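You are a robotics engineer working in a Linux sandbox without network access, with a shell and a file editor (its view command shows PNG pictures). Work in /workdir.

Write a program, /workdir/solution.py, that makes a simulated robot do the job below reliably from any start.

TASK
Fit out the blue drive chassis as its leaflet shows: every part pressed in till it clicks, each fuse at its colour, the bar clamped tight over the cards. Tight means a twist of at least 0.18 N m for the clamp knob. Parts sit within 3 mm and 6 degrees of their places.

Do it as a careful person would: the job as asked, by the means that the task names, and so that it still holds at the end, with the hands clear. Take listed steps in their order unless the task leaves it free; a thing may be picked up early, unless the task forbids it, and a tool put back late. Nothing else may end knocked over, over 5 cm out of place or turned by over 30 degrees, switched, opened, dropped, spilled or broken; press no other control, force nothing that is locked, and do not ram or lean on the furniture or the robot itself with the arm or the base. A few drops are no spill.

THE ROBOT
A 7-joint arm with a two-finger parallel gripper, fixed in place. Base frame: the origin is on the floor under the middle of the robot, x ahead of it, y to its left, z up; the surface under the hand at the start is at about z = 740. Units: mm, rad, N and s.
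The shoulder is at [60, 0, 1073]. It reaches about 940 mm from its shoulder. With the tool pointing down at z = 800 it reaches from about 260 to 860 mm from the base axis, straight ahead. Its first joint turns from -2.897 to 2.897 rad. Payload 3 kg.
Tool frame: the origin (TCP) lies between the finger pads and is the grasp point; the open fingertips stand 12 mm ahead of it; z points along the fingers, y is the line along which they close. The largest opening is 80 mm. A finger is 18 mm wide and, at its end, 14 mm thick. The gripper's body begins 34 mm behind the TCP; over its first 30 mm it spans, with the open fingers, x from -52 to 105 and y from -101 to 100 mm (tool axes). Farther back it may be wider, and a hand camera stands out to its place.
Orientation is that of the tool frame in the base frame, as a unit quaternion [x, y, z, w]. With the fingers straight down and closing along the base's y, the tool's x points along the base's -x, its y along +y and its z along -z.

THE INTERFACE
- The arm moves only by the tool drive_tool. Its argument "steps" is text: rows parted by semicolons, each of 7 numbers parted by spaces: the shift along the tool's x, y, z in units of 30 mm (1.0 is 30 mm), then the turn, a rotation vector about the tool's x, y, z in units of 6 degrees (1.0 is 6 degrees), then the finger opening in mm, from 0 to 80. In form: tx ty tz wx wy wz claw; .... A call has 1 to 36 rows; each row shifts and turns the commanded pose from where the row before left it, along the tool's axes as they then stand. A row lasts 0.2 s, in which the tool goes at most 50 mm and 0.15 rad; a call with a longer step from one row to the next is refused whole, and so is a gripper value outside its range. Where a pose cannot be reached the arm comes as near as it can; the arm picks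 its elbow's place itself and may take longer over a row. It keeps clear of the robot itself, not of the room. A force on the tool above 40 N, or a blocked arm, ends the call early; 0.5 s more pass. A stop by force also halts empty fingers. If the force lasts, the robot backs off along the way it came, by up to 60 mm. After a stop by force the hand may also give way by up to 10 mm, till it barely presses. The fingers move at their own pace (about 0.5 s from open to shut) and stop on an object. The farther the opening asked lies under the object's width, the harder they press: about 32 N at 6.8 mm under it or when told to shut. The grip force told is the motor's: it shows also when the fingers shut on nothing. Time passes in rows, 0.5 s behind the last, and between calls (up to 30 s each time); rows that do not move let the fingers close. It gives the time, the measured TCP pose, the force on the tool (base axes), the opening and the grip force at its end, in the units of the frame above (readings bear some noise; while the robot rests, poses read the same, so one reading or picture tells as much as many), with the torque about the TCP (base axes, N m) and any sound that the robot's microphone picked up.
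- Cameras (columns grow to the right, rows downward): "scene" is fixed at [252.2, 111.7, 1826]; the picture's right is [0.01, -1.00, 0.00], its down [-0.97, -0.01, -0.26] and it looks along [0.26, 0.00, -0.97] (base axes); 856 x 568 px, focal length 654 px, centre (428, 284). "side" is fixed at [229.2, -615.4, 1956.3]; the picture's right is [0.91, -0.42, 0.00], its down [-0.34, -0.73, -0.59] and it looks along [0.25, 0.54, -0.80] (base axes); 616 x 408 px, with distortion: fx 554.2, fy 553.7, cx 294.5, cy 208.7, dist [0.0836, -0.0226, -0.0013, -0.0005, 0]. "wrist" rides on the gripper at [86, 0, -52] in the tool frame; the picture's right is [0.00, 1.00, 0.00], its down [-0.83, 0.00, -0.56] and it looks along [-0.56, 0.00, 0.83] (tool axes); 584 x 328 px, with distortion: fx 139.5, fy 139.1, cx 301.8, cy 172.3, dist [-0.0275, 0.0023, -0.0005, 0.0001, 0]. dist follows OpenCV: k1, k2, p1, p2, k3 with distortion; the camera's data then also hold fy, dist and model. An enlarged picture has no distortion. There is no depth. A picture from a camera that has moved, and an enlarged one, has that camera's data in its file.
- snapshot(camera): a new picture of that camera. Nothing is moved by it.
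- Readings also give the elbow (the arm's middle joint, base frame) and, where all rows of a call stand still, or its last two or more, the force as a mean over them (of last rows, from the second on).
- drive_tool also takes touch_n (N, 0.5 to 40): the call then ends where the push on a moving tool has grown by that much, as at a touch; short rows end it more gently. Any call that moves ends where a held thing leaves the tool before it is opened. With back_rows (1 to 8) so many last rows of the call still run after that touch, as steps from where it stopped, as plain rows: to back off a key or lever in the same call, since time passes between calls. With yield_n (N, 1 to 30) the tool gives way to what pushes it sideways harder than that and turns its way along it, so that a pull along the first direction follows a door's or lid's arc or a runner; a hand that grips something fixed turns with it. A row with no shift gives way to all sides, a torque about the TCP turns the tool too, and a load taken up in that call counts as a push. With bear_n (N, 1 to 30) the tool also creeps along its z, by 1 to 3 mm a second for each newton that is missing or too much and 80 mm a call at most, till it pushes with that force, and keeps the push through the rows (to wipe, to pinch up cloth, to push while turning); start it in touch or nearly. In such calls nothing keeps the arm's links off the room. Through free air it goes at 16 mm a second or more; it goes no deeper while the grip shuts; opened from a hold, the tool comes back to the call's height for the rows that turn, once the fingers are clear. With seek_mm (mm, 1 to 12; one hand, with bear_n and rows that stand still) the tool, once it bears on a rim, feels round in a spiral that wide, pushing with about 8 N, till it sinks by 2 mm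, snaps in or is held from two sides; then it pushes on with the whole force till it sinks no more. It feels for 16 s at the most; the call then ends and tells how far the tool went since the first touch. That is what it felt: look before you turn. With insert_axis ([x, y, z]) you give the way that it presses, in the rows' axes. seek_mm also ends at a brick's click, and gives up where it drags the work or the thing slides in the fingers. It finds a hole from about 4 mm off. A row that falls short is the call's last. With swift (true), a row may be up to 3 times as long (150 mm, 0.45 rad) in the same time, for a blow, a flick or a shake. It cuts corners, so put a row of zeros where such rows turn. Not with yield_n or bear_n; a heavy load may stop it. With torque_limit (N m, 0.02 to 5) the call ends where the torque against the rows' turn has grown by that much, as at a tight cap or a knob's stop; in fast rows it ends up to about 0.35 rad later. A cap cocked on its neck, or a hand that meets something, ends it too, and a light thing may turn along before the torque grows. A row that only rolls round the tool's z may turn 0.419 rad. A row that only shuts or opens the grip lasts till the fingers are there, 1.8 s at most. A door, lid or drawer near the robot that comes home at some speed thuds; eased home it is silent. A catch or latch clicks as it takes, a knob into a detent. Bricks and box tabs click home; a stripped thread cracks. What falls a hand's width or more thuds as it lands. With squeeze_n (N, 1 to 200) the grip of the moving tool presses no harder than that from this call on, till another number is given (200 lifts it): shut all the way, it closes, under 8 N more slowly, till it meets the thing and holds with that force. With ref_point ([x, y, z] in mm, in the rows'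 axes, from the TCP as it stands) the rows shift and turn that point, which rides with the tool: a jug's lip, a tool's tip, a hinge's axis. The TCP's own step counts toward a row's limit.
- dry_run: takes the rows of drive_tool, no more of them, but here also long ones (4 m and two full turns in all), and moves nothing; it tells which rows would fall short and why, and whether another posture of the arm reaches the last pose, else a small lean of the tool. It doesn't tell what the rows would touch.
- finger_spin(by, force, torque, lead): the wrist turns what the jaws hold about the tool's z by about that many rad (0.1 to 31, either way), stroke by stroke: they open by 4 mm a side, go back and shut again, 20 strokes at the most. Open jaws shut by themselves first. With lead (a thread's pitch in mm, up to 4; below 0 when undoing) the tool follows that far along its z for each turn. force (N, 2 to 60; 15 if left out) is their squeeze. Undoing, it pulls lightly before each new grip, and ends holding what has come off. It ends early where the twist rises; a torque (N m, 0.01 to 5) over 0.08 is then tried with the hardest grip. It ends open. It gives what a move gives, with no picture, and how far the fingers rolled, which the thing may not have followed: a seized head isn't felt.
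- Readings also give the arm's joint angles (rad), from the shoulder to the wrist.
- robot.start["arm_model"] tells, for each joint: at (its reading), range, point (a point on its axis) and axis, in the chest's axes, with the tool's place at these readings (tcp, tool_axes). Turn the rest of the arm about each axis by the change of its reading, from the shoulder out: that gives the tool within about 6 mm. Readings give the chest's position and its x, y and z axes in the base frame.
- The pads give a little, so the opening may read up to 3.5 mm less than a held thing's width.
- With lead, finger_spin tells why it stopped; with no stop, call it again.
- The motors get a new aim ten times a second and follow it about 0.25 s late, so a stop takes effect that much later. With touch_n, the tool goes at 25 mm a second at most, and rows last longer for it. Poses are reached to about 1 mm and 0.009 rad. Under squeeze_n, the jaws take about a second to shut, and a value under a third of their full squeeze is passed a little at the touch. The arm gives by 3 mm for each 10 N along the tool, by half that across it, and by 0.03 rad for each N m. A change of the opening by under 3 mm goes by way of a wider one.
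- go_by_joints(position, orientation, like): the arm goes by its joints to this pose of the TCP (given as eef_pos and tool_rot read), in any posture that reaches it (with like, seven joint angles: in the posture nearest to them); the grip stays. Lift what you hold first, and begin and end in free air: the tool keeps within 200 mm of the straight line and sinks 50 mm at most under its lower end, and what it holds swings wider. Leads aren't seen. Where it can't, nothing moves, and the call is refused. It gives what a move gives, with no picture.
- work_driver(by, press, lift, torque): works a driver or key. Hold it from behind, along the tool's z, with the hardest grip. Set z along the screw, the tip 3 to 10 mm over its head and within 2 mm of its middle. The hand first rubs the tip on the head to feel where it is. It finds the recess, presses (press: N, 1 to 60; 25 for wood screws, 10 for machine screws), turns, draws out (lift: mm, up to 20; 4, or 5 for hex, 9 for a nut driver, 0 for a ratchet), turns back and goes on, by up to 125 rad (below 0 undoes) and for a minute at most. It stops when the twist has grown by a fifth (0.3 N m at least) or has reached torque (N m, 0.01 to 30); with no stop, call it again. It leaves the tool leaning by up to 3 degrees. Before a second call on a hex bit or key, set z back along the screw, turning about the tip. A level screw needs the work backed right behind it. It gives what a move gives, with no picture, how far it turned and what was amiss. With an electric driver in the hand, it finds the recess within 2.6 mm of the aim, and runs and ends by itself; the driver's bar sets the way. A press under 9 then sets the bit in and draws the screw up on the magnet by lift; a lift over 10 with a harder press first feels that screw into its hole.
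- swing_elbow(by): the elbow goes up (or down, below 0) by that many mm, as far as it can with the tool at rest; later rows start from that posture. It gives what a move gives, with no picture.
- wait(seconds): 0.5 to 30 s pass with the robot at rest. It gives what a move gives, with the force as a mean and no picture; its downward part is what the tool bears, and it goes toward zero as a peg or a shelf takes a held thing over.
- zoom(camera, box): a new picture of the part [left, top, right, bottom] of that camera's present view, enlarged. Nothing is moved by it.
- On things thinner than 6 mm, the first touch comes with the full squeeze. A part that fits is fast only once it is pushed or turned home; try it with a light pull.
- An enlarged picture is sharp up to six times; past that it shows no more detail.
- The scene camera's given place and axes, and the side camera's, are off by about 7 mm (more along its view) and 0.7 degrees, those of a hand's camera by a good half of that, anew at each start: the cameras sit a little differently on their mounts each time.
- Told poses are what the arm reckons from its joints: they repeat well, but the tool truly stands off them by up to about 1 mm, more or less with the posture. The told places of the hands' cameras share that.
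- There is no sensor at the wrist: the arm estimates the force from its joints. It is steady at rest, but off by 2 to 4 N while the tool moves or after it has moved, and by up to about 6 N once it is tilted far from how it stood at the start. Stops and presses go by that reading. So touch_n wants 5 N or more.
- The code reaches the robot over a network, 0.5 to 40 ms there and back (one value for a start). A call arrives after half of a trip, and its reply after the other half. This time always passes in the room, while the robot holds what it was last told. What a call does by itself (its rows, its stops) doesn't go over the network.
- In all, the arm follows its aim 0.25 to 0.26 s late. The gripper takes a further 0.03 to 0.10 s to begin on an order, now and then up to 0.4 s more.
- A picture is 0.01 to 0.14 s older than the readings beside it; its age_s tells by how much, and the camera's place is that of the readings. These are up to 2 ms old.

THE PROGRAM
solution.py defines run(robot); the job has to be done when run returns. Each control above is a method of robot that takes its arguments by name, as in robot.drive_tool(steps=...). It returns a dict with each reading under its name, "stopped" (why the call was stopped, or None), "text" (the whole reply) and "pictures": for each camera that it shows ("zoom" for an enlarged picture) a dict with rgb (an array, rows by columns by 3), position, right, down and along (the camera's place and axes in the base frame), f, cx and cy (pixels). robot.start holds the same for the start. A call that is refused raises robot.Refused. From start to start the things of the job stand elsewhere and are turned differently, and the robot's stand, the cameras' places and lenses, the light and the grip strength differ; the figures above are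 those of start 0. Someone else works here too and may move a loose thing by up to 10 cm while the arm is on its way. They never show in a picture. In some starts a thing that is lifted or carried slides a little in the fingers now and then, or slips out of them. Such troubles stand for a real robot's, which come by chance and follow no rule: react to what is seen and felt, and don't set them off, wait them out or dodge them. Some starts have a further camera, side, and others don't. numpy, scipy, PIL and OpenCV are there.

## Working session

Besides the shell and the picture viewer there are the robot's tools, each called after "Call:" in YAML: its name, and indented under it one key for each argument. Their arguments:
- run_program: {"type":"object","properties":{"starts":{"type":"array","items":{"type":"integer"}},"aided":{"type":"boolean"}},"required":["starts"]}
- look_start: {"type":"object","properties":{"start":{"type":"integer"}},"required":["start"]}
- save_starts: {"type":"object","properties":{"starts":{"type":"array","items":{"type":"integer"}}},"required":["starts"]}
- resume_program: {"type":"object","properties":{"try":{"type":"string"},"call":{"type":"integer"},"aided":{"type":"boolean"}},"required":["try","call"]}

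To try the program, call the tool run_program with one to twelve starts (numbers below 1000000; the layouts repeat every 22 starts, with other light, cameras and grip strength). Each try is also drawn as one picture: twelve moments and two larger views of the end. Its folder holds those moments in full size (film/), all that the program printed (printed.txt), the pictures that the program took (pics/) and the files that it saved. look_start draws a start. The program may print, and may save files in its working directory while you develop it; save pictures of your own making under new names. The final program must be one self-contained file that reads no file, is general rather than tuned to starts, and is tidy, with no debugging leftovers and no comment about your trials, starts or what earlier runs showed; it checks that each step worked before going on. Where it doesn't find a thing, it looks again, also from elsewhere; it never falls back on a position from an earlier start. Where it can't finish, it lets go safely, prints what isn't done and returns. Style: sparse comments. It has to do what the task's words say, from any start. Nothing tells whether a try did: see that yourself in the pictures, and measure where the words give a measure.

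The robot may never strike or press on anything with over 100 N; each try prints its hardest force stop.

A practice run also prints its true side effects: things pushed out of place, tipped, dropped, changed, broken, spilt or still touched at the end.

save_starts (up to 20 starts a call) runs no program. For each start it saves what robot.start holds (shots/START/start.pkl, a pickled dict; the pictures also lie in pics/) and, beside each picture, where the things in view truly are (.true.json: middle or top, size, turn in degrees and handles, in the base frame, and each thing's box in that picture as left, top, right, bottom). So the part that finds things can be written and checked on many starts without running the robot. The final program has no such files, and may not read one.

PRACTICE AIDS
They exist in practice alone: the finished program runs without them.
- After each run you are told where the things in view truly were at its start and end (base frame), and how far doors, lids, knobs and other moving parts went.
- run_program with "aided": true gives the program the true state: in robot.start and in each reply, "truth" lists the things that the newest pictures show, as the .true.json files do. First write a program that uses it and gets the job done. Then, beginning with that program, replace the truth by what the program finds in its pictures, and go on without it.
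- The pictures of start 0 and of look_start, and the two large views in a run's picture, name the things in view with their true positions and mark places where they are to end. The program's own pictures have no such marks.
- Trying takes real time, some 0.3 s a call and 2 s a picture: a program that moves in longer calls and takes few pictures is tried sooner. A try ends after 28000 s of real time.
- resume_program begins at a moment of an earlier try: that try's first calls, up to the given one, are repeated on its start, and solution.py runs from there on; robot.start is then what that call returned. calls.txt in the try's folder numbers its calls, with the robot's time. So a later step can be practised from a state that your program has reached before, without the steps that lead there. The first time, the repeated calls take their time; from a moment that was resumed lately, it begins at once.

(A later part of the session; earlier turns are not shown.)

```bash
cd /workdir && ls && cat build.sh && wc -l src/* && cat src/10_geometry.py src/20_models.py
```

```text
build.sh
dev
grid.py
mont.py
pics
runs
shots
solution.py
src
start0
zm.sh
#!/bin/bash
cd /workdir
if [ "$1" = dev ]; then cat src/[0-9]*.py $2 > solution.py; else cat src/[0-9]*.py | grep -v '#dbg$' > solution.py; fi
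cat src/[0-9]*.py > dev/sol.py
python3 -c "import solution" && wc -l solution.py
  206 src/10_geometry.py
  147 src/20_models.py
  212 src/30_vision.py
   84 src/45_ground.py
  159 src/50_arm.py
   13 src/55_scene.py
  140 src/60_cell.py
  961 total
"""Fits out the drive chassis: cards, fuses, relays, terminal blocks, bar and knobs.

Lengths are in mm. Poses are 4x4 matrices in the chassis frame (origin on the table under
its middle, x to its back, y to its left). A part's origin is the middle of its top face.
"""
from dataclasses import dataclass
from functools import cached_property, lru_cache
from itertools import product

import cv2
import numpy as np
from scipy import ndimage
from scipy.spatial.transform import Rotation
import pickle, time, traceback  #dbg

X, Y, Z = np.eye(3)
inv = np.linalg.inv
norm = np.linalg.norm
np.set_printoptions(precision=2, suppress=True, linewidth=170)  #dbg


class Trouble(Exception):
    """A step did not work out."""


# ---------------------------------------------------------------- geometry

def pose(R, p):
    R = np.asarray(R, float)
    T = np.zeros(R.shape[:-2] + (4, 4))
    T[..., :3, :3], T[..., :3, 3], T[..., 3, 3] = R, p, 1
    return T


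def shift(x=0., y=0., z=0.):
    return pose(np.eye(3), (x, y, z))


def twist(v):
    v = np.asarray(v, float)
    return pose(Rotation.from_rotvec(v[..., 3:]).as_matrix(), v[..., :3])


def untwist(T):
    return np.r_[T[:3, 3], Rotation.from_matrix(T[:3, :3]).as_rotvec()]


def turn(axis, degrees):
    return twist(np.r_[0, 0, 0, axis * np.radians(degrees)])


def apply(T, points):
    points = np.asarray(points, float)
    moved = points @ np.swapaxes(T[..., :3, :3], -1, -2)
    return moved + (T[..., :3, 3] if points.ndim == 1 else T[..., None, :3, 3])


def unit(v):
    return v / (norm(v, axis=-1, keepdims=True) + 1e-12)


def swing(a, b):
    """The shortest rotation vector from direction a to direction b."""
    axis = np.cross(a, b)
    return unit(axis) * np.arctan2(norm(axis), a @ b)


def spin(rotvec):
    return twist(np.r_[0, 0, 0, rotvec])


def heading(v):
    return np.degrees(np.arctan2(v[1], v[0]))


def lean(T):
    return np.degrees(np.arccos(np.clip(T[..., 2, 2], -1, 1)))


def ring(x, y, radius, count, phase=0.):
    angles = phase + np.arange(count) * 2 * np.pi / count
    return np.column_stack([x + radius * np.cos(angles), y + radius * np.sin(angles)])


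def oblong(x, y, dx, dy):
    return np.array([(-1, -1), (1, -1), (1, 1), (-1, 1)]) * (dx / 2, dy / 2) + (x, y)


DOWN = turn(Y, 180)


@dataclass
class Solid:
    """A convex prism: normals @ p <= offsets. The corners are two rings, low then high."""
    normals: np.ndarray
    offsets: np.ndarray
    corners: np.ndarray

    def placed(self, T):
        normals = self.normals @ T[:3, :3].T
        return Solid(normals, self.offsets + normals @ T[:3, 3], apply(T, self.corners))

    def outside(self, points):
        return (points @ self.normals.T - self.offsets).max(-1)

    def skin(self, step):
        """Points all over the surface, edges included."""
        low, high = np.split(self.corners, 2)
        n = len(low)
        quads = [(low[i], low[i - 1], high[i], high[i - 1]) for i in range(n)]
        quads += [(r[i], r[i + 1], r[-i - 1], r[-i - 2]) for r in (low, high) for i in range((n - 1) // 2)]
        points = []
        for a, b, c, d in quads:
            s = np.linspace(0, 1, int(max(norm(b - a), norm(d - c)) / step) + 2)[:, None, None]
            t = np.linspace(0, 1, int(max(norm(c - a), norm(d - b)) / step) + 2)[None, :, None]
            points.append(((a + s * (b - a)) * (1 - t) + (c + s * (d - c)) * t).reshape(-1, 3))
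        return np.unique(np.concatenate(points).round(1), axis=0)


def first_hit(solids, eye, rays, shrink=0.):
    """For each ray, the multiple of its length at which it first enters a solid."""
    reach = np.full(len(rays), np.inf)
    directions = unit(rays)
    for solid in solids:
        middle = solid.corners.mean(0)
        radius, distance = norm(solid.corners - middle, axis=1).max(), norm(middle - eye)
        bound = np.sqrt(distance ** 2 - radius ** 2) if distance > radius else -np.inf
        near = np.flatnonzero(directions @ (middle - eye) >= bound)
        if len(near):
            rate = solid.normals @ rays[near].T + 1e-12
            t = (solid.offsets - shrink - solid.normals @ eye)[:, None] / rate
            enter, leave = np.where(rate < 0, t, 0).max(0), np.where(rate > 0, t, np.inf).min(0)
            reach[near] = np.minimum(reach[near], np.where(enter < leave, enter, np.inf))
    return reach


class Shape:
    """Convex solids together with the edges and marks that a camera sees of them."""

    def __init__(self, step=1.5):
        self.solids, self.lines, self.step = [], [], step

    def prism(self, outline, low, high, axis=2, edges="top side bottom", bevel=0., solid=True):
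        outline = np.array(outline, float)
        order = np.argsort([(axis + 1) % 3, (axis + 2) % 3, axis])

        def lift(flat, level):
            return np.column_stack([flat, np.full(len(flat), level)])[:, order]

        out = unit((np.roll(outline, -1, 0) - outline)[:, ::-1] * (1, -1))
        out *= np.sign(((outline - outline.mean(0)) * out).sum(1))[:, None]
        sides, up = lift(out, 0), np.eye(3)[axis]
        lower, upper = lift(outline, low), lift(outline, high)
        if solid:
            offsets = np.r_[(sides * lower).sum(1), high, -low]
            self.solids.append(Solid(np.vstack([sides, up, -up]), offsets, np.vstack([lower, upper])))
        for i, side in enumerate(sides):
            j = (i + 1) % len(sides)
            choice = {"top": (upper[i], upper[j], side, up, bevel),
                      "bottom": (lower[i], lower[j], side, -up, bevel),
                      "side": (lower[i], upper[i], sides[i - 1], side, bevel),
                      "foot": (lower[i], lower[j], side, side, 0)}
            self.lines += [choice[name] for name in edges.split()]

    def box(self, x, y, dx, dy, low, high, **options):
        self.prism(oblong(x, y, dx, dy), low, high, **options)

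    def mark(self, points, normal, closed=True):
        points = np.array(points, float)
        for i in range(0 if closed else 1, len(points)):
            self.lines.append((points[i - 1], points[i], normal, normal, 0))

    def print_on_top(self, outline, level):
        self.mark([(x, y, level) for x, y in outline], Z)

    def placed(self, T):
        return [solid.placed(T) for solid in self.solids]

    @cached_property
    def corners(self):
        return np.concatenate([solid.corners for solid in self.solids])

    @cached_property
    def samples(self):
        rows = []
        for a, b, first, second, bevel in self.lines:
            length = norm(b - a)
            count, spare = max(1, round((length - 1.5) / self.step)), min(.75 / length, .3)
            for t in spare + (1 - 2 * spare) * (np.arange(count) + .5) / count:
                rows.append((a + t * (b - a), (b - a) / length, first, second, [bevel]))
        return [np.array(column, float) for column in zip(*rows)]

    def edges_from(self, eye):
        """Points on the edges that face the eye, and their directions."""
        points, along, first, second, bevel = self.samples
        sight = unit(eye - points)
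        a, b = (first * sight).sum(1), (second * sight).sum(1)
        ridge = first + second
        rim = unit(np.cross(along, sight))
        rim *= np.sign((rim * ridge).sum(1))[:, None]
        bulge = np.where((a * b < 0)[:, None], rim, unit(ridge))
        points = points + bevel * (bulge - 2 * ridge / (ridge ** 2).sum(1)[:, None])
        facing = np.maximum(a, b) > .08
        return points[facing], along[facing]


# ---------------------------------------------------------------- the kit and the hand

ROW_X, CAGE_X, SOCKET_TOP, BOARD_TOP, GUIDE_TOP = -56.5, 41.5, 23., 12.4, 57.3
CARD_YS, FUSE_YS, RELAY_YS = (64, 32, 0, -32, -64), (125, 98, 71), (33, -12)
BLOCK_YS, POST_YS, POST_TOP, STUD_TOP = (-48, -75, -102, -129), (112.2, -112.2), 100.5, 121.4
TRAY_TOP, RACK_TOP, RACK_PITCH = 17.5, 26., 29.
TRAY_SLOTS = [(-71.3, y) for y in (-46, 0, 46)]


def chassis_shape():
    s = Shape(3.)
    s.box(-96.9, 0, 2.75, 299.1, 0, 22, edges="top side")
    s.box(96.9, 0, 2.75, 299.1, 0, 50, edges="top side")
    s.box(0, 0, 196.6, 299.1, 0, BOARD_TOP, edges="")
    s.print_on_top(oblong(0, 0, 191.1, 293.6), BOARD_TOP)
    for side in (-1, 1):
        low, high = sorted((side * 149.55, side * 146.8))
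        s.prism([(0, -98.3), (0, 98.3), (50, 98.3), (22, -98.3)], low, high, axis=1, edges="")
        for y in (low, high):
            s.mark([(-98.3, y, 22), (98.3, y, 50)], Z, False)
        s.box(57, side * 157, 26, 16, 0, 9, edges="")
        s.box(CAGE_X + side * 42.2, 0, 2.8, 149.2, BOARD_TOP, GUIDE_TOP, edges="top side foot")
        s.box(CAGE_X + side * 37, 0, 7.4, 149.2, BOARD_TOP, GUIDE_TOP - .5, edges="")
        for y in (-48, -16, 16, 48):
            s.print_on_top(oblong(CAGE_X + side * 35.9, y, 5.4, 23.1), GUIDE_TOP)
    for y in POST_YS:
        s.prism(ring(CAGE_X, y, 6.3, 6), BOARD_TOP, POST_TOP, edges="top")
        s.prism(ring(CAGE_X, y, 3, 8), POST_TOP, STUD_TOP, edges="")
    for y in CARD_YS:
        s.box(CAGE_X, y, 66, 9.9, BOARD_TOP, SOCKET_TOP, edges="top")
        s.mark([(-2.1, y + dy, z) for dy, z in oblong(0, 44.5, 19.8, 8.4)], -X)
    for y in FUSE_YS:
        s.box(ROW_X, y, 34.8, 15, BOARD_TOP, SOCKET_TOP, edges="top side foot", bevel=.5)
        s.mark([(x, y + dy, BOARD_TOP) for x, dy in oblong(-17.3, 0, 10, 24.3)], Z, False)
        for dx in (-8, 8):
            s.print_on_top(oblong(ROW_X + dx, y, 10.2, 3.8), SOCKET_TOP - .3)
    for y in RELAY_YS:
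        s.box(ROW_X, y, 31.8, 31.8, BOARD_TOP, SOCKET_TOP, edges="top foot", bevel=.5)
        for dy in (-8, 8):
            s.print_on_top(oblong(ROW_X, y + dy, 26.1, 3.8), SOCKET_TOP - .3)
    for y in BLOCK_YS:
        s.box(ROW_X, y, 35.1, 15.1, BOARD_TOP, SOCKET_TOP + .2, edges="top", bevel=.3)
        s.print_on_top(oblong(ROW_X, y, 29.4, 9.5), SOCKET_TOP)
    return s


def tray_shape():
    s = Shape(3.)
    s.box(0, 0, 198, 150, 0, TRAY_TOP, edges="top", bevel=.5)
    holes = [oblong(x, y, 26.4, 3.15) for x, y in TRAY_SLOTS]
    holes += [oblong(3, y, 28.4, 8.25) for y in (-57, -19, 19, 57)]
    holes += [oblong(78, y, 22.3, 19) for y in (-35, 35)]
    for hole in holes:
        s.print_on_top(hole, TRAY_TOP)
    return s


def rack_shape():
    s = Shape(3.)
    s.box(0, 0, 92, 156, 0, RACK_TOP, edges="top", bevel=.5)
    for k in range(-2, 3):
        s.print_on_top(oblong(0, k * RACK_PITCH, 78, 3), RACK_TOP)
    return s


def add_blade(shape, x, y, width, top, tip):
    a, b = x - width / 2, x + width / 2
    outline = [(top, a), (top, b), (tip + 2.2, b), (tip, b - 1.5), (tip, a + 1.5), (tip + 2.2, a)]
    shape.prism(outline, y - .75, y + .75, axis=1, edges="top bottom")


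def fuse_shape():
    s = Shape()
    s.box(0, 0, 28.8, 8.9, -21.5, 0, bevel=.7)
    for x in (-8, 8):
        add_blade(s, x, 0, 8.3, -21.5, -31.5)
    return s


def relay_shape():
    s = Shape()
    s.box(0, 0, 27.8, 27.8, -26, 0, bevel=1.2)
    for x, y in product((-7.2, 7.2), (-8, 8)):
        add_blade(s, x, y, 6.7, -26, -35.5)
    return s


def block_shape():
    s = Shape()
    s.box(0, 0, 30.9, 13, -18.8, 0, bevel=.8)
    s.box(0, 0, 27, 7.1, -28, -18.8, edges="side bottom")
    for x in (-11.4, -3.8, 3.8, 11.4):
        s.print_on_top(ring(x, 0, 2.7, 8), .2)
        for side in (-1, 1):
            s.mark([(u, side * 6.5, z) for u, z in oblong(x, -8.9, 4.5, 6.2)], side * Y)
    return s


def knob_shape():
    s = Shape()
    s.prism(ring(0, 0, 14.5, 10), -12, 0, edges="top bottom")
    s.prism(ring(0, 0, 8, 10), -17, -12, edges="")
    s.print_on_top(ring(0, 0, 3.3, 12), 0)
    return s


def bar_shape():
    s = Shape(3.)
    s.box(0, 0, 248, 20, -8, 0, edges="top bottom")
    for x in POST_YS:
        s.print_on_top(ring(x, 0, 3.8, 16), 0)
    return s


def card_shape(heat_sink):
    s = Shape()
    s.box(0, 0, 40, 11.8, -18.3, 0, bevel=1.2)
    s.box(0, 0, 76, 2.1, -76, -16)
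    s.box(-11.3, 0, 36.5, 2.1, -84, -76, edges="bottom")
    if heat_sink:
        s.box(0, -6, 28, 10, -50, -24, edges="top")
    return s


@lru_cache(None)
def finger_shape(opening):
    s = Shape()
    for side in (-1, 1):
        profile = [(0, 12), (14, 12), (14, -4), (26, -24), (26, -34), (0, -34)]
        for part in (profile[:3] + [(0, -4)], [(0, -4)] + profile[2:]):
            s.prism([(side * (opening / 2 + y), z) for y, z in part], -9, 9, axis=0, edges="")
    return s


def palm_shape():
    s = Shape()
    s.prism([(-34, -20), (-34, 20), (-60, 30), (-100, 30), (-100, -30), (-60, -30)], -101, 101, axis=1)
    s.box(-42, 0, 24, 60, -100, -45)
    s.prism([(-45, 97), (-66, 111), (-82, 90), (-60, 74)], -24, 24, axis=1)
    s.box(58, 0, 60, 48, -90, -64)
    s.prism(ring(0, 0, 48, 12), -290, -100)
    return s


CHASSIS, TRAY, RACK, PALM = chassis_shape(), tray_shape(), rack_shape(), palm_shape()
```

```bash
cd /workdir && cat src/30_vision.py src/45_ground.py
```

```text
# ---------------------------------------------------------------- pictures

class Picture:
    """One picture, with its camera's pose (x right, y down, z along the view)."""

    def __init__(self, data):
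        self.rgb = np.ascontiguousarray(data["rgb"])
        self.size = np.array(self.rgb.shape[1::-1])
        self.f = data["f"]
        self.centre = np.array([data["cx"], data["cy"]]) - .5
        self.bend = data["dist"][:2] if data.get("dist") is not None else (0, 0)
        axes = np.column_stack([data["right"], data["down"], data["along"]])
        self.told = pose(Rotation.from_matrix(axes).as_matrix(), data["position"])
        self.T = self.told
        self.hand = []

    @property
    def eye(self):
        return self.T[:3, 3]

    def pixels(self, local):
        flat = local[..., :2] / np.maximum(local[..., 2:], 1e-3)
        if self.bend[0]:
            r2 = np.minimum((flat ** 2).sum(-1, keepdims=True), 9)
            flat = flat * (1 + self.bend[0] * r2 + self.bend[1] * r2 ** 2)
        return flat * self.f + self.centre

    def project(self, points):
        return self.pixels((points - self.eye) @ self.T[:3, :3])

    def inside(self, pixels, border=0):
        return ((pixels >= border) & (pixels <= self.size - 1 - border)).all(-1)

    def scale(self, point):
        """Pixels per mm at the point."""
        return self.f / max((point - self.eye) @ self.T[:3, 2], 1.)

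    def shows(self, point, radius):
        return self.inside(self.project(point), radius * self.scale(point))

    def read(self, image, points):
        return sample(image, self.project(points))

    @cached_property
    def smooth(self):
        return cv2.GaussianBlur(np.sqrt(self.rgb.astype(np.float32) + 8), (0, 0), .9)

    def edge_profiles(self, pixels, normals, reach):
        """Edge strength across each expected edge, in half pixels from -reach to reach."""
        steps = np.arange(-reach - 1, reach + 1.01, .5)
        line = pixels[:, None] + normals[:, None] * steps[:, None]
        along = normals[:, None, ::-1] * (1, -1)
        tone = sum(sample(self.smooth, line + k * along) for k in (-3, -1.5, 0, 1.5, 3)) / 5
        return steps[1:-1], norm(tone[:, 2:] - tone[:, :-2], axis=2)

    def nearest_edges(self, pixels, normals, reach):
        steps, strength = self.edge_profiles(pixels, normals, reach)
        inner = strength[:, 1:-1]
        peaks = (inner >= strength[:, 2:]) & (inner > strength[:, :-2])
        merit = np.sqrt(inner) * peaks * np.exp(-.5 * (steps[1:-1] / (.7 * reach)) ** 2)
        i, j = np.arange(len(pixels)), merit.argmax(1) + 1
        a, b, c = strength[i, j - 1], strength[i, j], strength[i, j + 1]
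        found = merit.max(1) > 0
        offset = steps[j] + found * .25 * (a - c) / np.minimum(a - 2 * b + c, -1e-6)
        return offset, b * found


def sample(image, pixels):
    pixels = np.asarray(pixels, np.float32)
    table = pixels.reshape(-1, pixels.shape[-2], 2)
    values = cv2.remap(image, table, None, cv2.INTER_LINEAR, borderMode=cv2.BORDER_REPLICATE)
    return values.reshape(pixels.shape[:-1] + image.shape[2:])


def grid(x0, x1, y0, y1, step, level=0.):
    xs, ys = np.meshgrid(np.arange(x0, x1, step), np.arange(y0, y1, step), indexing="ij")
    return np.stack([xs, ys, np.full(xs.shape, level)], -1).astype(np.float32)


def visible_edges(shape, T, picture, others=()):
    """The shape's edge points in view, with their pixels and their normals in the picture."""
    camera = inv(T) @ picture.T
    eye = camera[:3, 3]
    points, along = shape.edges_from(eye)
    local = (points - eye) @ camera[:3, :3]
    keep = np.flatnonzero(picture.inside(picture.pixels(local), 4) & (local[:, 2] > 10))
    keep = keep[first_hit(shape.solids, eye, points[keep] - eye, .5) > 1]
    keep = keep[first_hit([*others, *picture.hand], picture.eye, apply(T, points[keep]) - picture.eye) > 1]
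    pixels = picture.pixels(local[keep])
    tangent = unit(picture.pixels(local[keep] + .1 * along[keep] @ camera[:3, :3]) - pixels)
    return points[keep], pixels, tangent[:, ::-1] * (-1, 1)


def edge_equations(shape, T, picture, reach, others=()):
    """How far each edge lies off, and how that changes with the shape's and the camera's pose."""
    points, pixels, normals = visible_edges(shape, T, picture, others)
    if len(points) < 3:
        return np.zeros(0), np.zeros((0, 12))
    camera = inv(T) @ picture.T
    local = (points - camera[:3, 3]) @ camera[:3, :3]
    span = reach * picture.f / np.median(local[:, 2])
    offset, strength = picture.nearest_edges(pixels, normals, max(2, round(span)))
    slope = np.column_stack([normals, -(normals * local[:, :2]).sum(1) / local[:, 2]])
    slope *= picture.f / local[:, 2:]
    own = slope @ camera[:3, :3].T
    rates = np.hstack([own, np.cross(points, own), -slope, -np.cross(local, slope)])
    found, noise = strength > .12, max(.5, span / 4)
    return offset[found] / noise, rates[found] / noise


def robust_step(offsets, rates, drift, spread, tolerance=1.):
    """The change that fits the edges best, given how far from the prior the pose already is."""
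    step, prior = np.zeros(len(drift)), 1 / np.asarray(spread) ** 2
    for scale in np.r_[np.geomspace(tolerance, 1, 4), 1, 1, 1, 1]:
        weight = .1 / (1 + ((offsets - rates @ step) / scale) ** 2) ** 1.5
        normal = rates.T @ (rates * weight[:, None]) + np.diag(prior)
        step = np.linalg.solve(normal, rates.T @ (weight * offsets) - prior * drift)
    return step


def fit(shape, T, pictures, spread, reaches=(2.5, 1.5, 1, .7), others=()):
    """Refines a pose on the edges in the pictures; spread is its doubt in mm and rad, in its own axes."""
    first = T
    for reach in reaches:
        offsets, rates = map(np.concatenate, zip(*(edge_equations(shape, T, p, reach, others) for p in pictures)))
        T = T @ twist(robust_step(offsets, rates[:, :6], untwist(inv(first) @ T), spread))
    return T


def support(shape, T, pictures, others=()):
    """For each edge point in view, how well (0 to 1) the pictures bear it out."""
    marks = [np.zeros(0)]
    for picture in pictures:
        points, pixels, normals = visible_edges(shape, T, picture, others)
        if len(points) > 2:
            slack = max(.8, .4 * picture.scale(apply(T, points.mean(0))))
            offset, strength = picture.nearest_edges(pixels, normals, round(2.5 * slack))
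            marks.append(np.exp(-.5 * (offset / slack) ** 2) * np.clip(strength / .2 - .4, 0, 1))
    return np.concatenate(marks)


def slide_onto(shape, T, picture, reach, others=()):
    """Shifts a pose on the level, by up to reach, to where its edges fit best."""
    points, pixels, normals = visible_edges(shape, T, picture, others)
    if len(points) < 3:
        return T
    points = apply(T, points)
    scale = picture.scale(points.mean(0))
    steps, strength = picture.edge_profiles(pixels, normals, round(1.5 * reach * scale))
    strength = ndimage.gaussian_filter1d(np.minimum(strength, .8), max(.7 * scale, 1), axis=1)
    rates = np.array([((picture.project(points + axis) - pixels) * normals).sum(1) for axis in (X, Y)])
    moves = grid(-reach, reach + .1, -reach, reach + .1, max(.5, reach / 15)).reshape(-1, 3)
    index = np.clip(((moves[:, :2] @ rates - steps[0]) * 2).round().astype(int), 0, len(steps) - 1)
    return shift(*moves[strength[np.arange(len(points)), index].sum(1).argmax()]) @ T


def best_match(features, template, points, yaws):
    """Slides a template, turned to each yaw, over features that were read at a grid of points."""
    best, step = (-np.inf, None), points[1, 0, 0] - points[0, 0, 0]
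    for yaw in yaws:
        patch = template(yaw, step).astype(np.float32)
        half = len(patch) // 2
        padded = cv2.copyMakeBorder(features, half, half, half, half, cv2.BORDER_CONSTANT)
        _, score, _, (j, i) = cv2.minMaxLoc(cv2.matchTemplate(padded, patch, cv2.TM_CCORR))
        if score > best[0]:
            best = (score, shift(*points[i, j]) @ turn(Z, yaw))
    return best


def chassis_template(yaw, step):
    half = step * int(190 / step)
    x, y, _ = np.moveaxis(grid(-half, half + .1, -half, half + .1, step) @ turn(Z, yaw)[:3, :3], -1, 0)
    rim = np.maximum(abs(x) - 98, abs(y) - 150)
    labels = (abs(x + 22) < 10) & (abs(y - 98) < 40)
    fittings = (abs(x - CAGE_X) < 45) & (abs(y) < 78) | (abs(x - ROW_X) < 17) | labels
    green = 1. * ((rim < -8) & ~fittings) - ((rim > 4) & (rim < 25))
    blue = 1.5 * (abs(rim) < 8) - .3 * (rim < -15)
    return np.dstack([green, blue, 6. * labels]) * step ** 2


def spot_chassis(picture, points, yaws):
    """The chassis by its colours: a blue rim round a green board with warm labels."""
    colours = picture.read(picture.rgb, points) * picture.inside(picture.project(points))[..., None]
    r, g, b = np.moveaxis(colours.astype(np.float32), -1, 0)
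    total = r + g + b + 30
    features = [8 * (g - np.maximum(r, b)) / total, 8 * (b - np.maximum(r, g)) / total, 4 * (r - b) / total - .5]
    return best_match(np.clip(np.dstack(features), 0, 1), chassis_template, points, yaws)


def calibrate(pictures, frame, lens):
    """Fits the chassis frame and the hand camera's mounting error to pictures of the chassis.

    Each picture's pose has to be right within a few mm; all are then set from the result.
    """
    first = frame
    spread = np.r_[30, 30, 10, .002, .002, .1, 4, 4, 5, .008, .008, .008]
    for reach in (2, 1.5, 1, .7, .7):
        offsets, rates = [], []
        for picture in pictures:
            offset, rate = edge_equations(CHASSIS, np.eye(4), picture, reach)
            reckoned = inv(frame) @ picture.told @ lens
            offsets.append(offset + rate[:, 6:] @ untwist(inv(reckoned) @ picture.T))
            rates.append(rate)
        drift = np.r_[untwist(inv(first) @ frame), untwist(lens)]
        drift[3:5] = swing(frame[2, :3], Z)[:2]
        step = robust_step(np.concatenate(offsets), np.concatenate(rates), drift, spread, 20 if reach == 2 else 1)
        frame, lens = frame @ twist(step[:6]), lens @ twist(step[6:])
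        for picture in pictures:
            picture.T = inv(frame) @ picture.told @ lens
    return frame, lens


# ---------------------------------------------------------------- free room

class Ground:
    """A height map of what stands on the table, one cell to the mm, with widened copies."""
    CORNER, SIZE = np.array([-520, -720]), (960, 1360)
    MARGINS = (0, 1, 2, 3, 5, 8, 12)

    def __init__(self, solids, clutter=None):
        self.height = np.zeros(self.SIZE, np.float32) if clutter is None else clutter.copy()
        for solid in solids:
            self.raise_to(solid)

    def raise_to(self, solid):
        low = np.maximum(np.floor(solid.corners.min(0)[:2] - self.CORNER), 0).astype(int)
        high = np.minimum(np.ceil(solid.corners.max(0)[:2] - self.CORNER) + 1, self.SIZE).astype(int)
        if (high <= low).any():
            return
        x, y = np.ogrid[low[0]:high[0], low[1]:high[1]]
        top, bottom = np.inf, -np.inf
        for (nx, ny, nz), offset in zip(solid.normals, solid.offsets):
            level = (offset + .01 - nx * (x + self.CORNER[0]) - ny * (y + self.CORNER[1])) / (nz or 1e-9)
            top, bottom = (np.minimum(top, level), bottom) if nz >= 0 else (top, np.maximum(bottom, level))
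        window = self.height[low[0]:high[0], low[1]:high[1]]
        np.maximum(window, np.where(top >= bottom, top, 0), out=window, casting="unsafe")

    @cached_property
    def widened(self):
        maps, current = {0: self.height}, self.height
        for radius in range(1, self.MARGINS[-1] + 1):
            form = cv2.MORPH_RECT if radius % 5 in (2, 4) else cv2.MORPH_CROSS
            current = cv2.dilate(current, cv2.getStructuringElement(form, (3, 3)))
            if radius in self.MARGINS:
                maps[radius] = current
        return maps

    def cells(self, points):
        index = np.clip((points[..., :2] - self.CORNER + .5).astype(int), 0, np.subtract(self.SIZE, 1))
        return index[..., 0] * self.SIZE[1] + index[..., 1]

    def under(self, points, margin=0):
        return (self.widened[margin] if margin else self.height).take(self.cells(points))

    def room(self, points, headroom):
        """For each set of points, the widest margin that it keeps; -1 where it touches."""
        cells, levels = self.cells(points), points[..., 2]
        room, clear = np.full(len(points), -1), np.arange(len(points))
        for margin in self.MARGINS:
            gaps = levels[clear] - self.widened[margin].take(cells[clear])
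            clear = clear[gaps.min(-1) >= headroom(margin)]
            room[clear] = margin
        return room

    def finger_room(self, tools, opening):
        return self.room(apply(tools, finger_skin(round(opening))), lambda margin: .6)

    def palm_room(self, tools):
        return self.room(apply(tools, PALM_SKIN), lambda margin: margin)

    def hand_room(self, tools, opening, load=None):
        points = np.vstack([PALM_SKIN, finger_skin(round(opening))] + ([] if load is None else [load]))
        return self.room(apply(tools, points), lambda margin: margin)

    def misses_ball(self, centre, radius):
        points = grid(-radius, radius, -radius, radius, 8).reshape(-1, 3) + centre
        spare = radius ** 2 - ((points - centre) ** 2).sum(1)
        return (self.under(points, 5) < centre[2] - np.sqrt(np.maximum(spare, 0)))[spare > 0].all()

    def in_sight(self, eye, point, spare):
        """The share of a small disc round the point that the eye can see."""
        spots = point + np.column_stack([ring(0, 0, spare, 6), np.zeros(6)])
        points = spots[:, None] + (eye - spots)[:, None] * np.linspace(0, 1, 120)[:, None]
        return (self.under(points) <= points[..., 2] + 2).all(1).mean()


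@lru_cache(None)
def finger_skin(opening):
    solids = finger_shape(opening).solids
    return np.concatenate([solid.skin(step) for solid, step in zip(solids, (4.5, 9) * 2)])


PALM_SKIN = np.concatenate([solid.skin(16) for solid in PALM.solids])
PALM_SKIN = PALM_SKIN[(np.array([solid.outside(PALM_SKIN) for solid in PALM.solids]) > -1).all(0)]
```

```bash
cd /workdir && cat src/50_arm.py src/55_scene.py src/60_cell.py dev/collect.py dev/off.py
```

```text
# ---------------------------------------------------------------- the arm

class Linkage:
    """The arm's joints, to foresee what it can reach and where its links will be."""

    def __init__(self, start):
        model = start["arm_model"]
        chest = pose(np.transpose(start["chest axes"]), start["chest position"])
        self.rest = np.array(model["at"])
        self.low, self.high = np.transpose(model["range"])
        self.points = apply(chest, model["point"])
        self.axes = unit(np.array(model["axis"]) @ chest[:3, :3].T)
        self.tool = chest @ pose(Rotation.from_matrix(np.transpose(model["tool_axes"])).as_matrix(), model["tcp"])

    def forward(self, joints):
        turns = Rotation.from_rotvec(self.axes * (joints - self.rest)[:, None]).as_matrix()
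        links = pose(turns, self.points - np.einsum("nij,nj->ni", turns, self.points))
        for i in range(1, 7):
            links[i] = links[i - 1] @ links[i]
        points = np.einsum("nij,nj->ni", links[:, :3, :3], self.points) + links[:, :3, 3]
        return links[6] @ self.tool, points, np.einsum("nij,nj->ni", links[:, :3, :3], self.axes)

    def solve(self, target, joints=None, rounds=12):
        """Joint angles for a pose in the base frame, or None."""
        if joints is None:
            azimuth = np.arctan2(target[1, 3], target[0, 3])
            roll = azimuth - np.radians(bearing(target)[1])
            roll = (roll + 1.25 * np.pi) % (2 * np.pi) - 1.25 * np.pi
            joints, rounds = np.array([azimuth, .5, 0, 1.7, 0, .9, roll]), 30
        for _ in range(rounds):
            tool, points, axes = self.forward(joints)
            error = np.r_[(target - tool)[:3, 3] / 300, untwist(target @ inv(tool))[3:]]
            if norm(error) < .002:
                return joints
            rates = np.vstack([np.cross(axes, tool[:3, 3] - points).T / 300, axes.T])
            back = rates.T @ inv(rates @ rates.T + 1e-3 * np.eye(6))
            wish = np.array([0, 0, -.3 * joints[2], 0, 0, 0, 0])
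            step = back @ error + min(1, 20 * norm(error)) * (wish - back @ rates @ wish)
            joints = joints + step * min(1, .4 / abs(step).max())
            joints = np.clip(joints, self.low + (.08, .08, .08, .42, .08, .1, .1), self.high - .1)
        return None

    def balls(self, joints):
        """Centres and radii of spheres round the wrist and the forearm."""
        _, points, axes = self.forward(joints)
        places = [(0, 0, 62), (90, 0, 60), (85, 90, 52), (70, 170, 55), (0, 260, 68)]
        return [(points[5] + side * axes[5] - back * axes[4], radius) for side, back, radius in places]


def bearing(T):
    """A tool pose as its swing away from straight down and its yaw in degrees."""
    tilt = swing(-Z, T[:3, 2])
    return tilt, heading(-(spin(-tilt) @ T)[:3, 0])


def between(A, B, mm=42., degrees=7.5, long_way=False):
    """Poses from A (left out) to B, a row apart at the most."""
    (tilt_a, yaw_a), (tilt_b, yaw_b) = bearing(A), bearing(B)
    yaw = (yaw_b - yaw_a + 180) % 360 - 180
    yaw -= 360 * np.sign(yaw) * long_way
    way = (B - A)[:3, 3]
    count = int(max(norm(way) / mm, (abs(yaw) + np.degrees(norm(tilt_b - tilt_a))) / degrees)) + 1
    return [shift(*(A[:3, 3] + t * way)) @ spin(tilt_a + t * (tilt_b - tilt_a)) @ turn(Z, yaw_a + t * yaw) @ DOWN
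            for t in np.arange(1, count + 1) / count]


class Arm:
    """Drives the robot in the chassis frame and keeps track of the commanded pose."""

    def __init__(self, robot):
        self.robot, self.reading = robot, robot.start
        self.linkage = Linkage(robot.start)
        self.camera = Picture(robot.start["pictures"]["wrist"])
        self.frame, self.lens = np.eye(4), np.eye(4)
        self.aim = self.tool
        self.mount = inv(self.tool) @ self.camera.told
        self.opening = self.width
        self.snapped = False

    @property
    def tool(self):
        rotation = Rotation.from_quat(self.reading["tool_rot"]).as_matrix()
        return inv(self.frame) @ pose(rotation, self.reading["eef_pos"])

    @property
    def width(self):
        return self.reading["gripper_width"]

    @property
    def joints(self):
        return np.array(self.reading["joint angles"])

    def set_frame(self, frame):
        self.aim = inv(frame) @ self.frame @ self.aim
        self.frame = frame

    def take(self, reply):
        self.reading = reply
        self.snapped |= any(sound in reply["text"] for sound in ("snap", "click"))
        extra = [l for l in reply["text"].split("\n") if not l.startswith(("time_s", "eef_pos", "tool_rot", "ft_", "mean force", "gripper_", "joint", "elbow", "chest"))]  #dbg
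        LOG.append(f"{reply['time_s']} {self.tool[:3, 3]} tilt {np.degrees(bearing(self.tool)[0][:2])} yaw {bearing(self.tool)[1]:.1f} err {(self.tool - self.aim)[:3, 3]} F {reply['ft_force']} w {self.width} {reply['gripper_force']} q {reply['joint angles']} {' '.join(extra)}")  #dbg
        if extra: print("   !", reply["time_s"], self.tool[:3, 3], " ".join(extra)[:200])  #dbg
        return reply["stopped"]

    def drive(self, path, **options):
        """Goes through the poses, one row each, and tells why it stopped early, if it did."""
        for first in range(0, len(path), 36):
            start, rows = self.aim, []
            for target in path[first:first + 36]:
                step = untwist(inv(self.aim) @ target)
                rows.append([*step[:3] / 30, *np.degrees(step[3:]) / 6, self.opening])
                self.aim = target
            steps = ";".join(" ".join(f"{value:.5f}" for value in row) for row in rows)
            try:
                stopped = self.take(self.robot.drive_tool(steps=steps, **options))
            except self.robot.Refused as refusal:
                self.aim = start
                raise Trouble(f"a move was refused ({refusal})")
            if stopped:
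                way = unit((self.aim - start)[:3, 3])
                on_line = shift(*way * (way @ (self.tool - self.aim)[:3, 3])) @ self.aim
                self.aim = on_line if "row's line" in stopped else self.tool
                return stopped
        return None

    def move(self, target, mm=42., **options):
        return self.drive(between(self.aim, target, mm), **options)

    def grip(self, opening, **options):
        self.opening = float(np.clip(opening, 0, 80))
        return self.drive([self.aim] * 2, **options)

    def settle(self, target, tip=(0, 0, 0), within=.3, degrees=.5):
        """Brings a point of the tool exactly to its place, against the joints' friction."""
        for _ in range(7):
            miss = apply(target, tip) - apply(self.tool, tip)
            twisted = untwist(inv(self.tool) @ target)[3:]
            straight = np.degrees(norm(twisted)) < degrees
            if norm(miss * (1, 1, .5)) < within and straight:
                return
            turned = self.aim if straight else self.aim @ shift(*tip) @ spin(.6 * twisted) @ inv(shift(*tip))
            if self.move(shift(*.6 * miss * min(1, 5 / norm(miss))) @ turned):
                return

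    def photograph(self, point, zoom):
        """An enlarged picture of the hand camera, round a point."""
        self.camera.T = self.tool @ self.mount @ self.lens
        half = self.camera.size / 2 / zoom
        middle = np.clip(self.camera.project(np.asarray(point, float)), half, self.camera.size - half)
        box = [round(float(value), 1) for value in (*middle - half, *middle + half)]
        picture = Picture(self.robot.zoom(camera="wrist", box=box)["pictures"]["zoom"])
        picture.T = inv(self.frame) @ picture.told @ self.lens
        picture.tool = picture.T @ inv(self.mount @ self.lens)
        picture.hand = finger_shape(round(self.width)).placed(picture.tool) + PALM.placed(picture.tool)[:1]
        picture.number = len(SHOTS); SHOTS.append((picture.told, picture.T, picture.tool, self.width))  #dbg
        return picture


LOG, SHOTS = [], []  #dbg
class Scene:
    def __init__(self):
        s = Shape()
        s.prism([(0, 110), (330, 170), (330, 400), (0, 400)], -240, 220, axis=1)
        s.box(230, -620, 340, 220, 0, 330)
        s.box(0, 330, 220, 260, 0, 95)
        s.box(-30, -420, 300, 500, 0, 45)
        self._g = Ground(CHASSIS.solids + s.solids)

    def ground(self):
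        return self._g


# ---------------------------------------------------------------- getting about and looking

class Cell:
    """The arm in its surroundings: safe ways and good views."""

    def __init__(self, robot):
        self.arm = Arm(robot)
        self.scene = Scene()
        self.load = None

    def can_hold(self, tool, ground, joints=None):
        """Joint angles at which the arm reaches the pose with its links clear, or None."""
        joints = self.arm.linkage.solve(self.arm.frame @ tool, joints)
        if joints is not None:
            back = inv(self.arm.frame)
            if all(ground.misses_ball(apply(back, centre), radius) for centre, radius in self.arm.linkage.balls(joints)):
                return joints
        return None

    def can_follow(self, path, ground):
        joints = self.arm.joints
        for tool in path:
            joints = self.can_hold(tool, ground, joints)
            if joints is None:
                return False
        return True

    def routes(self, start, target):
        """Ways from start to target as lists of corners, the lowest and straightest first."""
        lowest = min(start[2, 3], target[2, 3])
        for detour in (None, -40, -160):
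            for level in np.arange(lowest, max(lowest + 1, 360), 20):
                a, b = (shift(z=max(0, level - T[2, 3])) @ T for T in (start, target))
                bends = [] if detour is None else [shift(min(0, detour - T[0, 3])) @ T for T in (a, b)]
                yield [a, *bends, b]

    def travel(self, target, opening=None):
        """Rises, crosses clear of everything and comes down to the target."""
        arm, ground = self.arm, self.scene.ground()
        opening = arm.opening if opening is None else opening
        width = arm.width if self.load is not None else opening
        load = None if self.load is None else self.load.skin
        for long_way in (False, True):
            tried = 0
            for corners in self.routes(arm.aim, target):
                legs = [(a, b, long_way and abs(bearing(a)[1] - bearing(b)[1]) > 1) for a, b in zip(corners, corners[1:])]
                swept = [T for a, b, around in legs for T in between(a, b, 20, 8, around)]
                if ground.hand_room(np.array([corners[0]] + swept), width, load).min() < 12:
                    continue
                rise = between(arm.aim, corners[0]) + [corners[0]] if corners[0][2, 3] > arm.aim[2, 3] + 1 else []
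                cross = [T for a, b, around in legs for T in between(a, b, long_way=around)]
                sink = [corners[-1]] + between(corners[-1], target, 30) if corners[-1][2, 3] > target[2, 3] + 1 else []
                tried += 1
                if tried % 4 == 1 and self.can_follow((rise + cross + sink)[::-2][::-1], ground):
                    if opening != arm.opening and rise:
                        self.follow(rise[:-1])
                        rise = []
                    arm.opening = opening
                    return self.follow(rise + cross + sink)
        raise Trouble("no free way to a place")

    def follow(self, path, **options):
        stopped = self.arm.drive(path, **options)
        self.check_load()
        if stopped:
            raise Trouble(f"the arm was {stopped}")

    def check_load(self):
        pass

    def camera_pose(self, eye, rotation):
        tool = rotation.copy()
        tool[:3, 3] = eye - tool[:3, :3] @ self.arm.mount[:3, 3]
        return tool

    def viewpoints(self, point, distance, earlier, yaws):
        """Tool poses from which the hand camera sees the point, the best first."""
        ground, options = self.scene.ground(), []
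        here, (_, yaw_now) = self.arm.aim[:3, 3], bearing(self.arm.aim)
        for elevation, count in ((88, 1), (72, 8), (57, 12), (44, 12)):
            for x, y in ring(0, 0, np.cos(np.radians(elevation)), count):
                back = np.array([x, y, np.sin(np.radians(elevation))])
                eye = point + distance * back
                novelty = min([35] + [np.degrees(norm(swing(back, unit(other - point)))) for other in earlier])
                cost = 150 * (1 - ground.in_sight(eye, point, 8)) - 4 * novelty - .5 * elevation
                for yaw in yaws:
                    upright = turn(Z, yaw) @ DOWN
                    tilt = swing(upright[:3, :3] @ (-.31, 0, .95), -back)
                    tilt *= max(0, 1 - .36 / norm(tilt))
                    tool = self.camera_pose(eye, spin(tilt) @ upright)
                    effort = 60 * norm(tilt) + .1 * abs(yaw - yaw_now) + .03 * norm(tool[:3, 3] - here)
                    options.append((cost + effort, tool))
        for _, tool in sorted(options, key=lambda option: option[0]):
            if ground.hand_room(tool[None], 80)[0] >= 12 and self.can_hold(tool, ground) is not None:
                yield tool

    def look(self, point, distance=230, zoom=4, earlier=(), yaws=range(-90, 151, 30)):
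        """A picture of the point, from another side than the earlier eyes."""
        for _, tool in zip(range(4), self.viewpoints(point, distance, earlier, yaws)):
            try:
                self.travel(tool, 80)
            except Trouble:
                continue
            return self.arm.photograph(point, zoom)
        return None

    def find_chassis(self):
        """Finds the chassis and calibrates the hand camera on it."""
        arm = self.arm
        level = grid(-200, 1100, -1100, 1100, 6, 755)
        pictures = [Picture(data) for data in arm.robot.start["pictures"].values()]
        _, rough = max((spot_chassis(p, level, range(-90, 91, 5)) for p in pictures), key=lambda match: match[0])
        arm.set_frame(rough @ shift(z=-15))
        views = [((-190, 0, 330), 0, 0 * X, 2.5), ((-70, -200, 250), 90, 0 * X, 4), ((-140, -80, 230), 0, 25 * X, 4),
                 ((-210, 0, 210), 0, -25 * Y, 4), ((-140, 80, 230), 0, -25 * X, 4), ((-100, 160, 250), -70, 0 * X, 4)]
        pictures = []
        for eye, yaw, tilt, zoom in views:
            try:
                self.travel(self.camera_pose(eye, spin(np.radians(tilt)) @ turn(Z, yaw) @ DOWN), 80)
            except Trouble:
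                continue
            picture = arm.photograph((-20, eye[1] / 6, 20), zoom)
            found = np.eye(4)
            if not pictures:
                score, found = spot_chassis(picture, grid(-250, 250, -300, 300, 2.5, 15), range(-12, 13))
                print("chassis", score, untwist(found))  #dbg
                found = found @ shift(z=-15)
            found = slide_onto(CHASSIS, found, picture, 12)
            found = fit(CHASSIS, found, [picture], (5, 5, 5, .01, .01, .03), (4, 3, 2, 1.5))
            print("view", untwist(found) * (1, 1, 1, 57, 57, 57), support(CHASSIS, found, [picture]).mean())  #dbg
            picture.T = inv(found) @ picture.T
            pictures.append(picture)
            frame, arm.lens = calibrate(pictures, arm.frame, arm.lens)
            arm.set_frame(frame)
            print("  frame", untwist(frame) * (1, 1, 1, 57.3, 57.3, 57.3), "lens", untwist(arm.lens) * (1, 1, 1, 100, 100, 100))  #dbg
        if len(pictures) < 4 or support(CHASSIS, np.eye(4), pictures).mean() < .3:
            raise Trouble("the chassis was not found")
        return pictures


def run(robot):
    t0=time.time()
    c = Cell(robot); arm=c.arm
    try:
        pics = c.find_chassis()
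        print('t',time.time()-t0, time.process_time())
        th={}
        def note(r):
            for t in r.get('truth') or []:
                th[tuple(t['centre'])]=t
        z0=robot.zoom
        def zoom(**k):
            r=z0(**k); note(r); return r
        arm.robot=type('R',(),dict(zoom=staticmethod(zoom),drive_tool=staticmethod(robot.drive_tool),Refused=robot.Refused,start=robot.start))
        note(robot.start)
        for p in ((-210,-250),(100,-300),(-210,200),(60,300)):
            c.look(np.array([*p,0.]),400,2.3,yaws=[0])
        print('t',time.time()-t0, time.process_time())
        close=[]
        P=[(t['name'],apply(inv(arm.frame),t['centre'])) for t in th.values()]
        P=[(n,p) for n,p in P if n!='axis card']
        P.sort(key=lambda a:a[1][1])
        for n,p in P:
            want=2 if ('knob' in n or 'bar' in n or 'card' in n) else 3
            for k in range(4):
                eyes=[]
                for q in close:
                    if q.shows(p,25) and all(norm(swing(unit(q.eye-p),unit(e-p)))>.35 for e in eyes): eyes.append(q.eye)
                if len(eyes)>=want: break
                q=c.look(p,earlier=eyes) if 'bar' not in n and 'card' not in n else c.look(p,260,3,earlier=eyes)
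                if q is None: print('no view',n,p); break
                close.append(q)
        print('t',time.time()-t0, time.process_time(),len(close))
        pickle.dump(dict(frame=arm.frame,lens=arm.lens,mount=arm.mount,shots=SHOTS,truth=list(th.values())),open('state.pkl','wb'))
    except Exception: traceback.print_exc()
    open('log.txt','w').write('\n'.join(LOG))
import sol, json, glob, pickle, cv2, numpy as np, time
from sol import *
from tile import tile
def run_dir(start, prefix=''):
    return sorted(glob.glob(f'/workdir/runs/{prefix}*_start{start}'))[-1]
def load_run(d):
    st=pickle.load(open(d+'/state.pkl','rb')); P=[]
    for k,(f,(told,T,tool,w)) in enumerate(zip(sorted(glob.glob(d+'/pics/*zoom.png')),st['shots'])):
        j=json.load(open(f[:-3]+'json')); j['rgb']=cv2.imread(f)[...,::-1]; p=Picture(j)
        p.T=inv(st['frame'])@p.told@st['lens']; p.tool=p.T@inv(st['mount']@st['lens']); p.number=k
        p.hand=finger_shape(round(w)).placed(p.tool)+PALM.placed(p.tool)[:1]; P.append(p)
    return st,P
def draw(p,items,k=1.5,others=(),crop=None):
    im=cv2.resize(p.rgb[...,::-1],None,fx=k,fy=k,interpolation=cv2.INTER_CUBIC); im=(255*(im/255.)**.8).astype(np.uint8)
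    for shape,T in items:
        _,u,_=visible_edges(shape,T,p,others)
        for q in u: cv2.circle(im,tuple(np.round((q+.5)*k-.5).astype(int)),1,(255,0,255),-1)
    if crop is not None:
        c=(p.project(crop[0])*k).astype(int); r=crop[1]; im=cv2.copyMakeBorder(im,r,r,r,r,0)
        c=np.clip(c,0,np.array(im.shape[1::-1])-2*r); im=im[c[1]:c[1]+2*r,c[0]:c[0]+2*r].copy()
    return im
def tw(T): return untwist(T)*(1,1,1,57.3,57.3,57.3)
```

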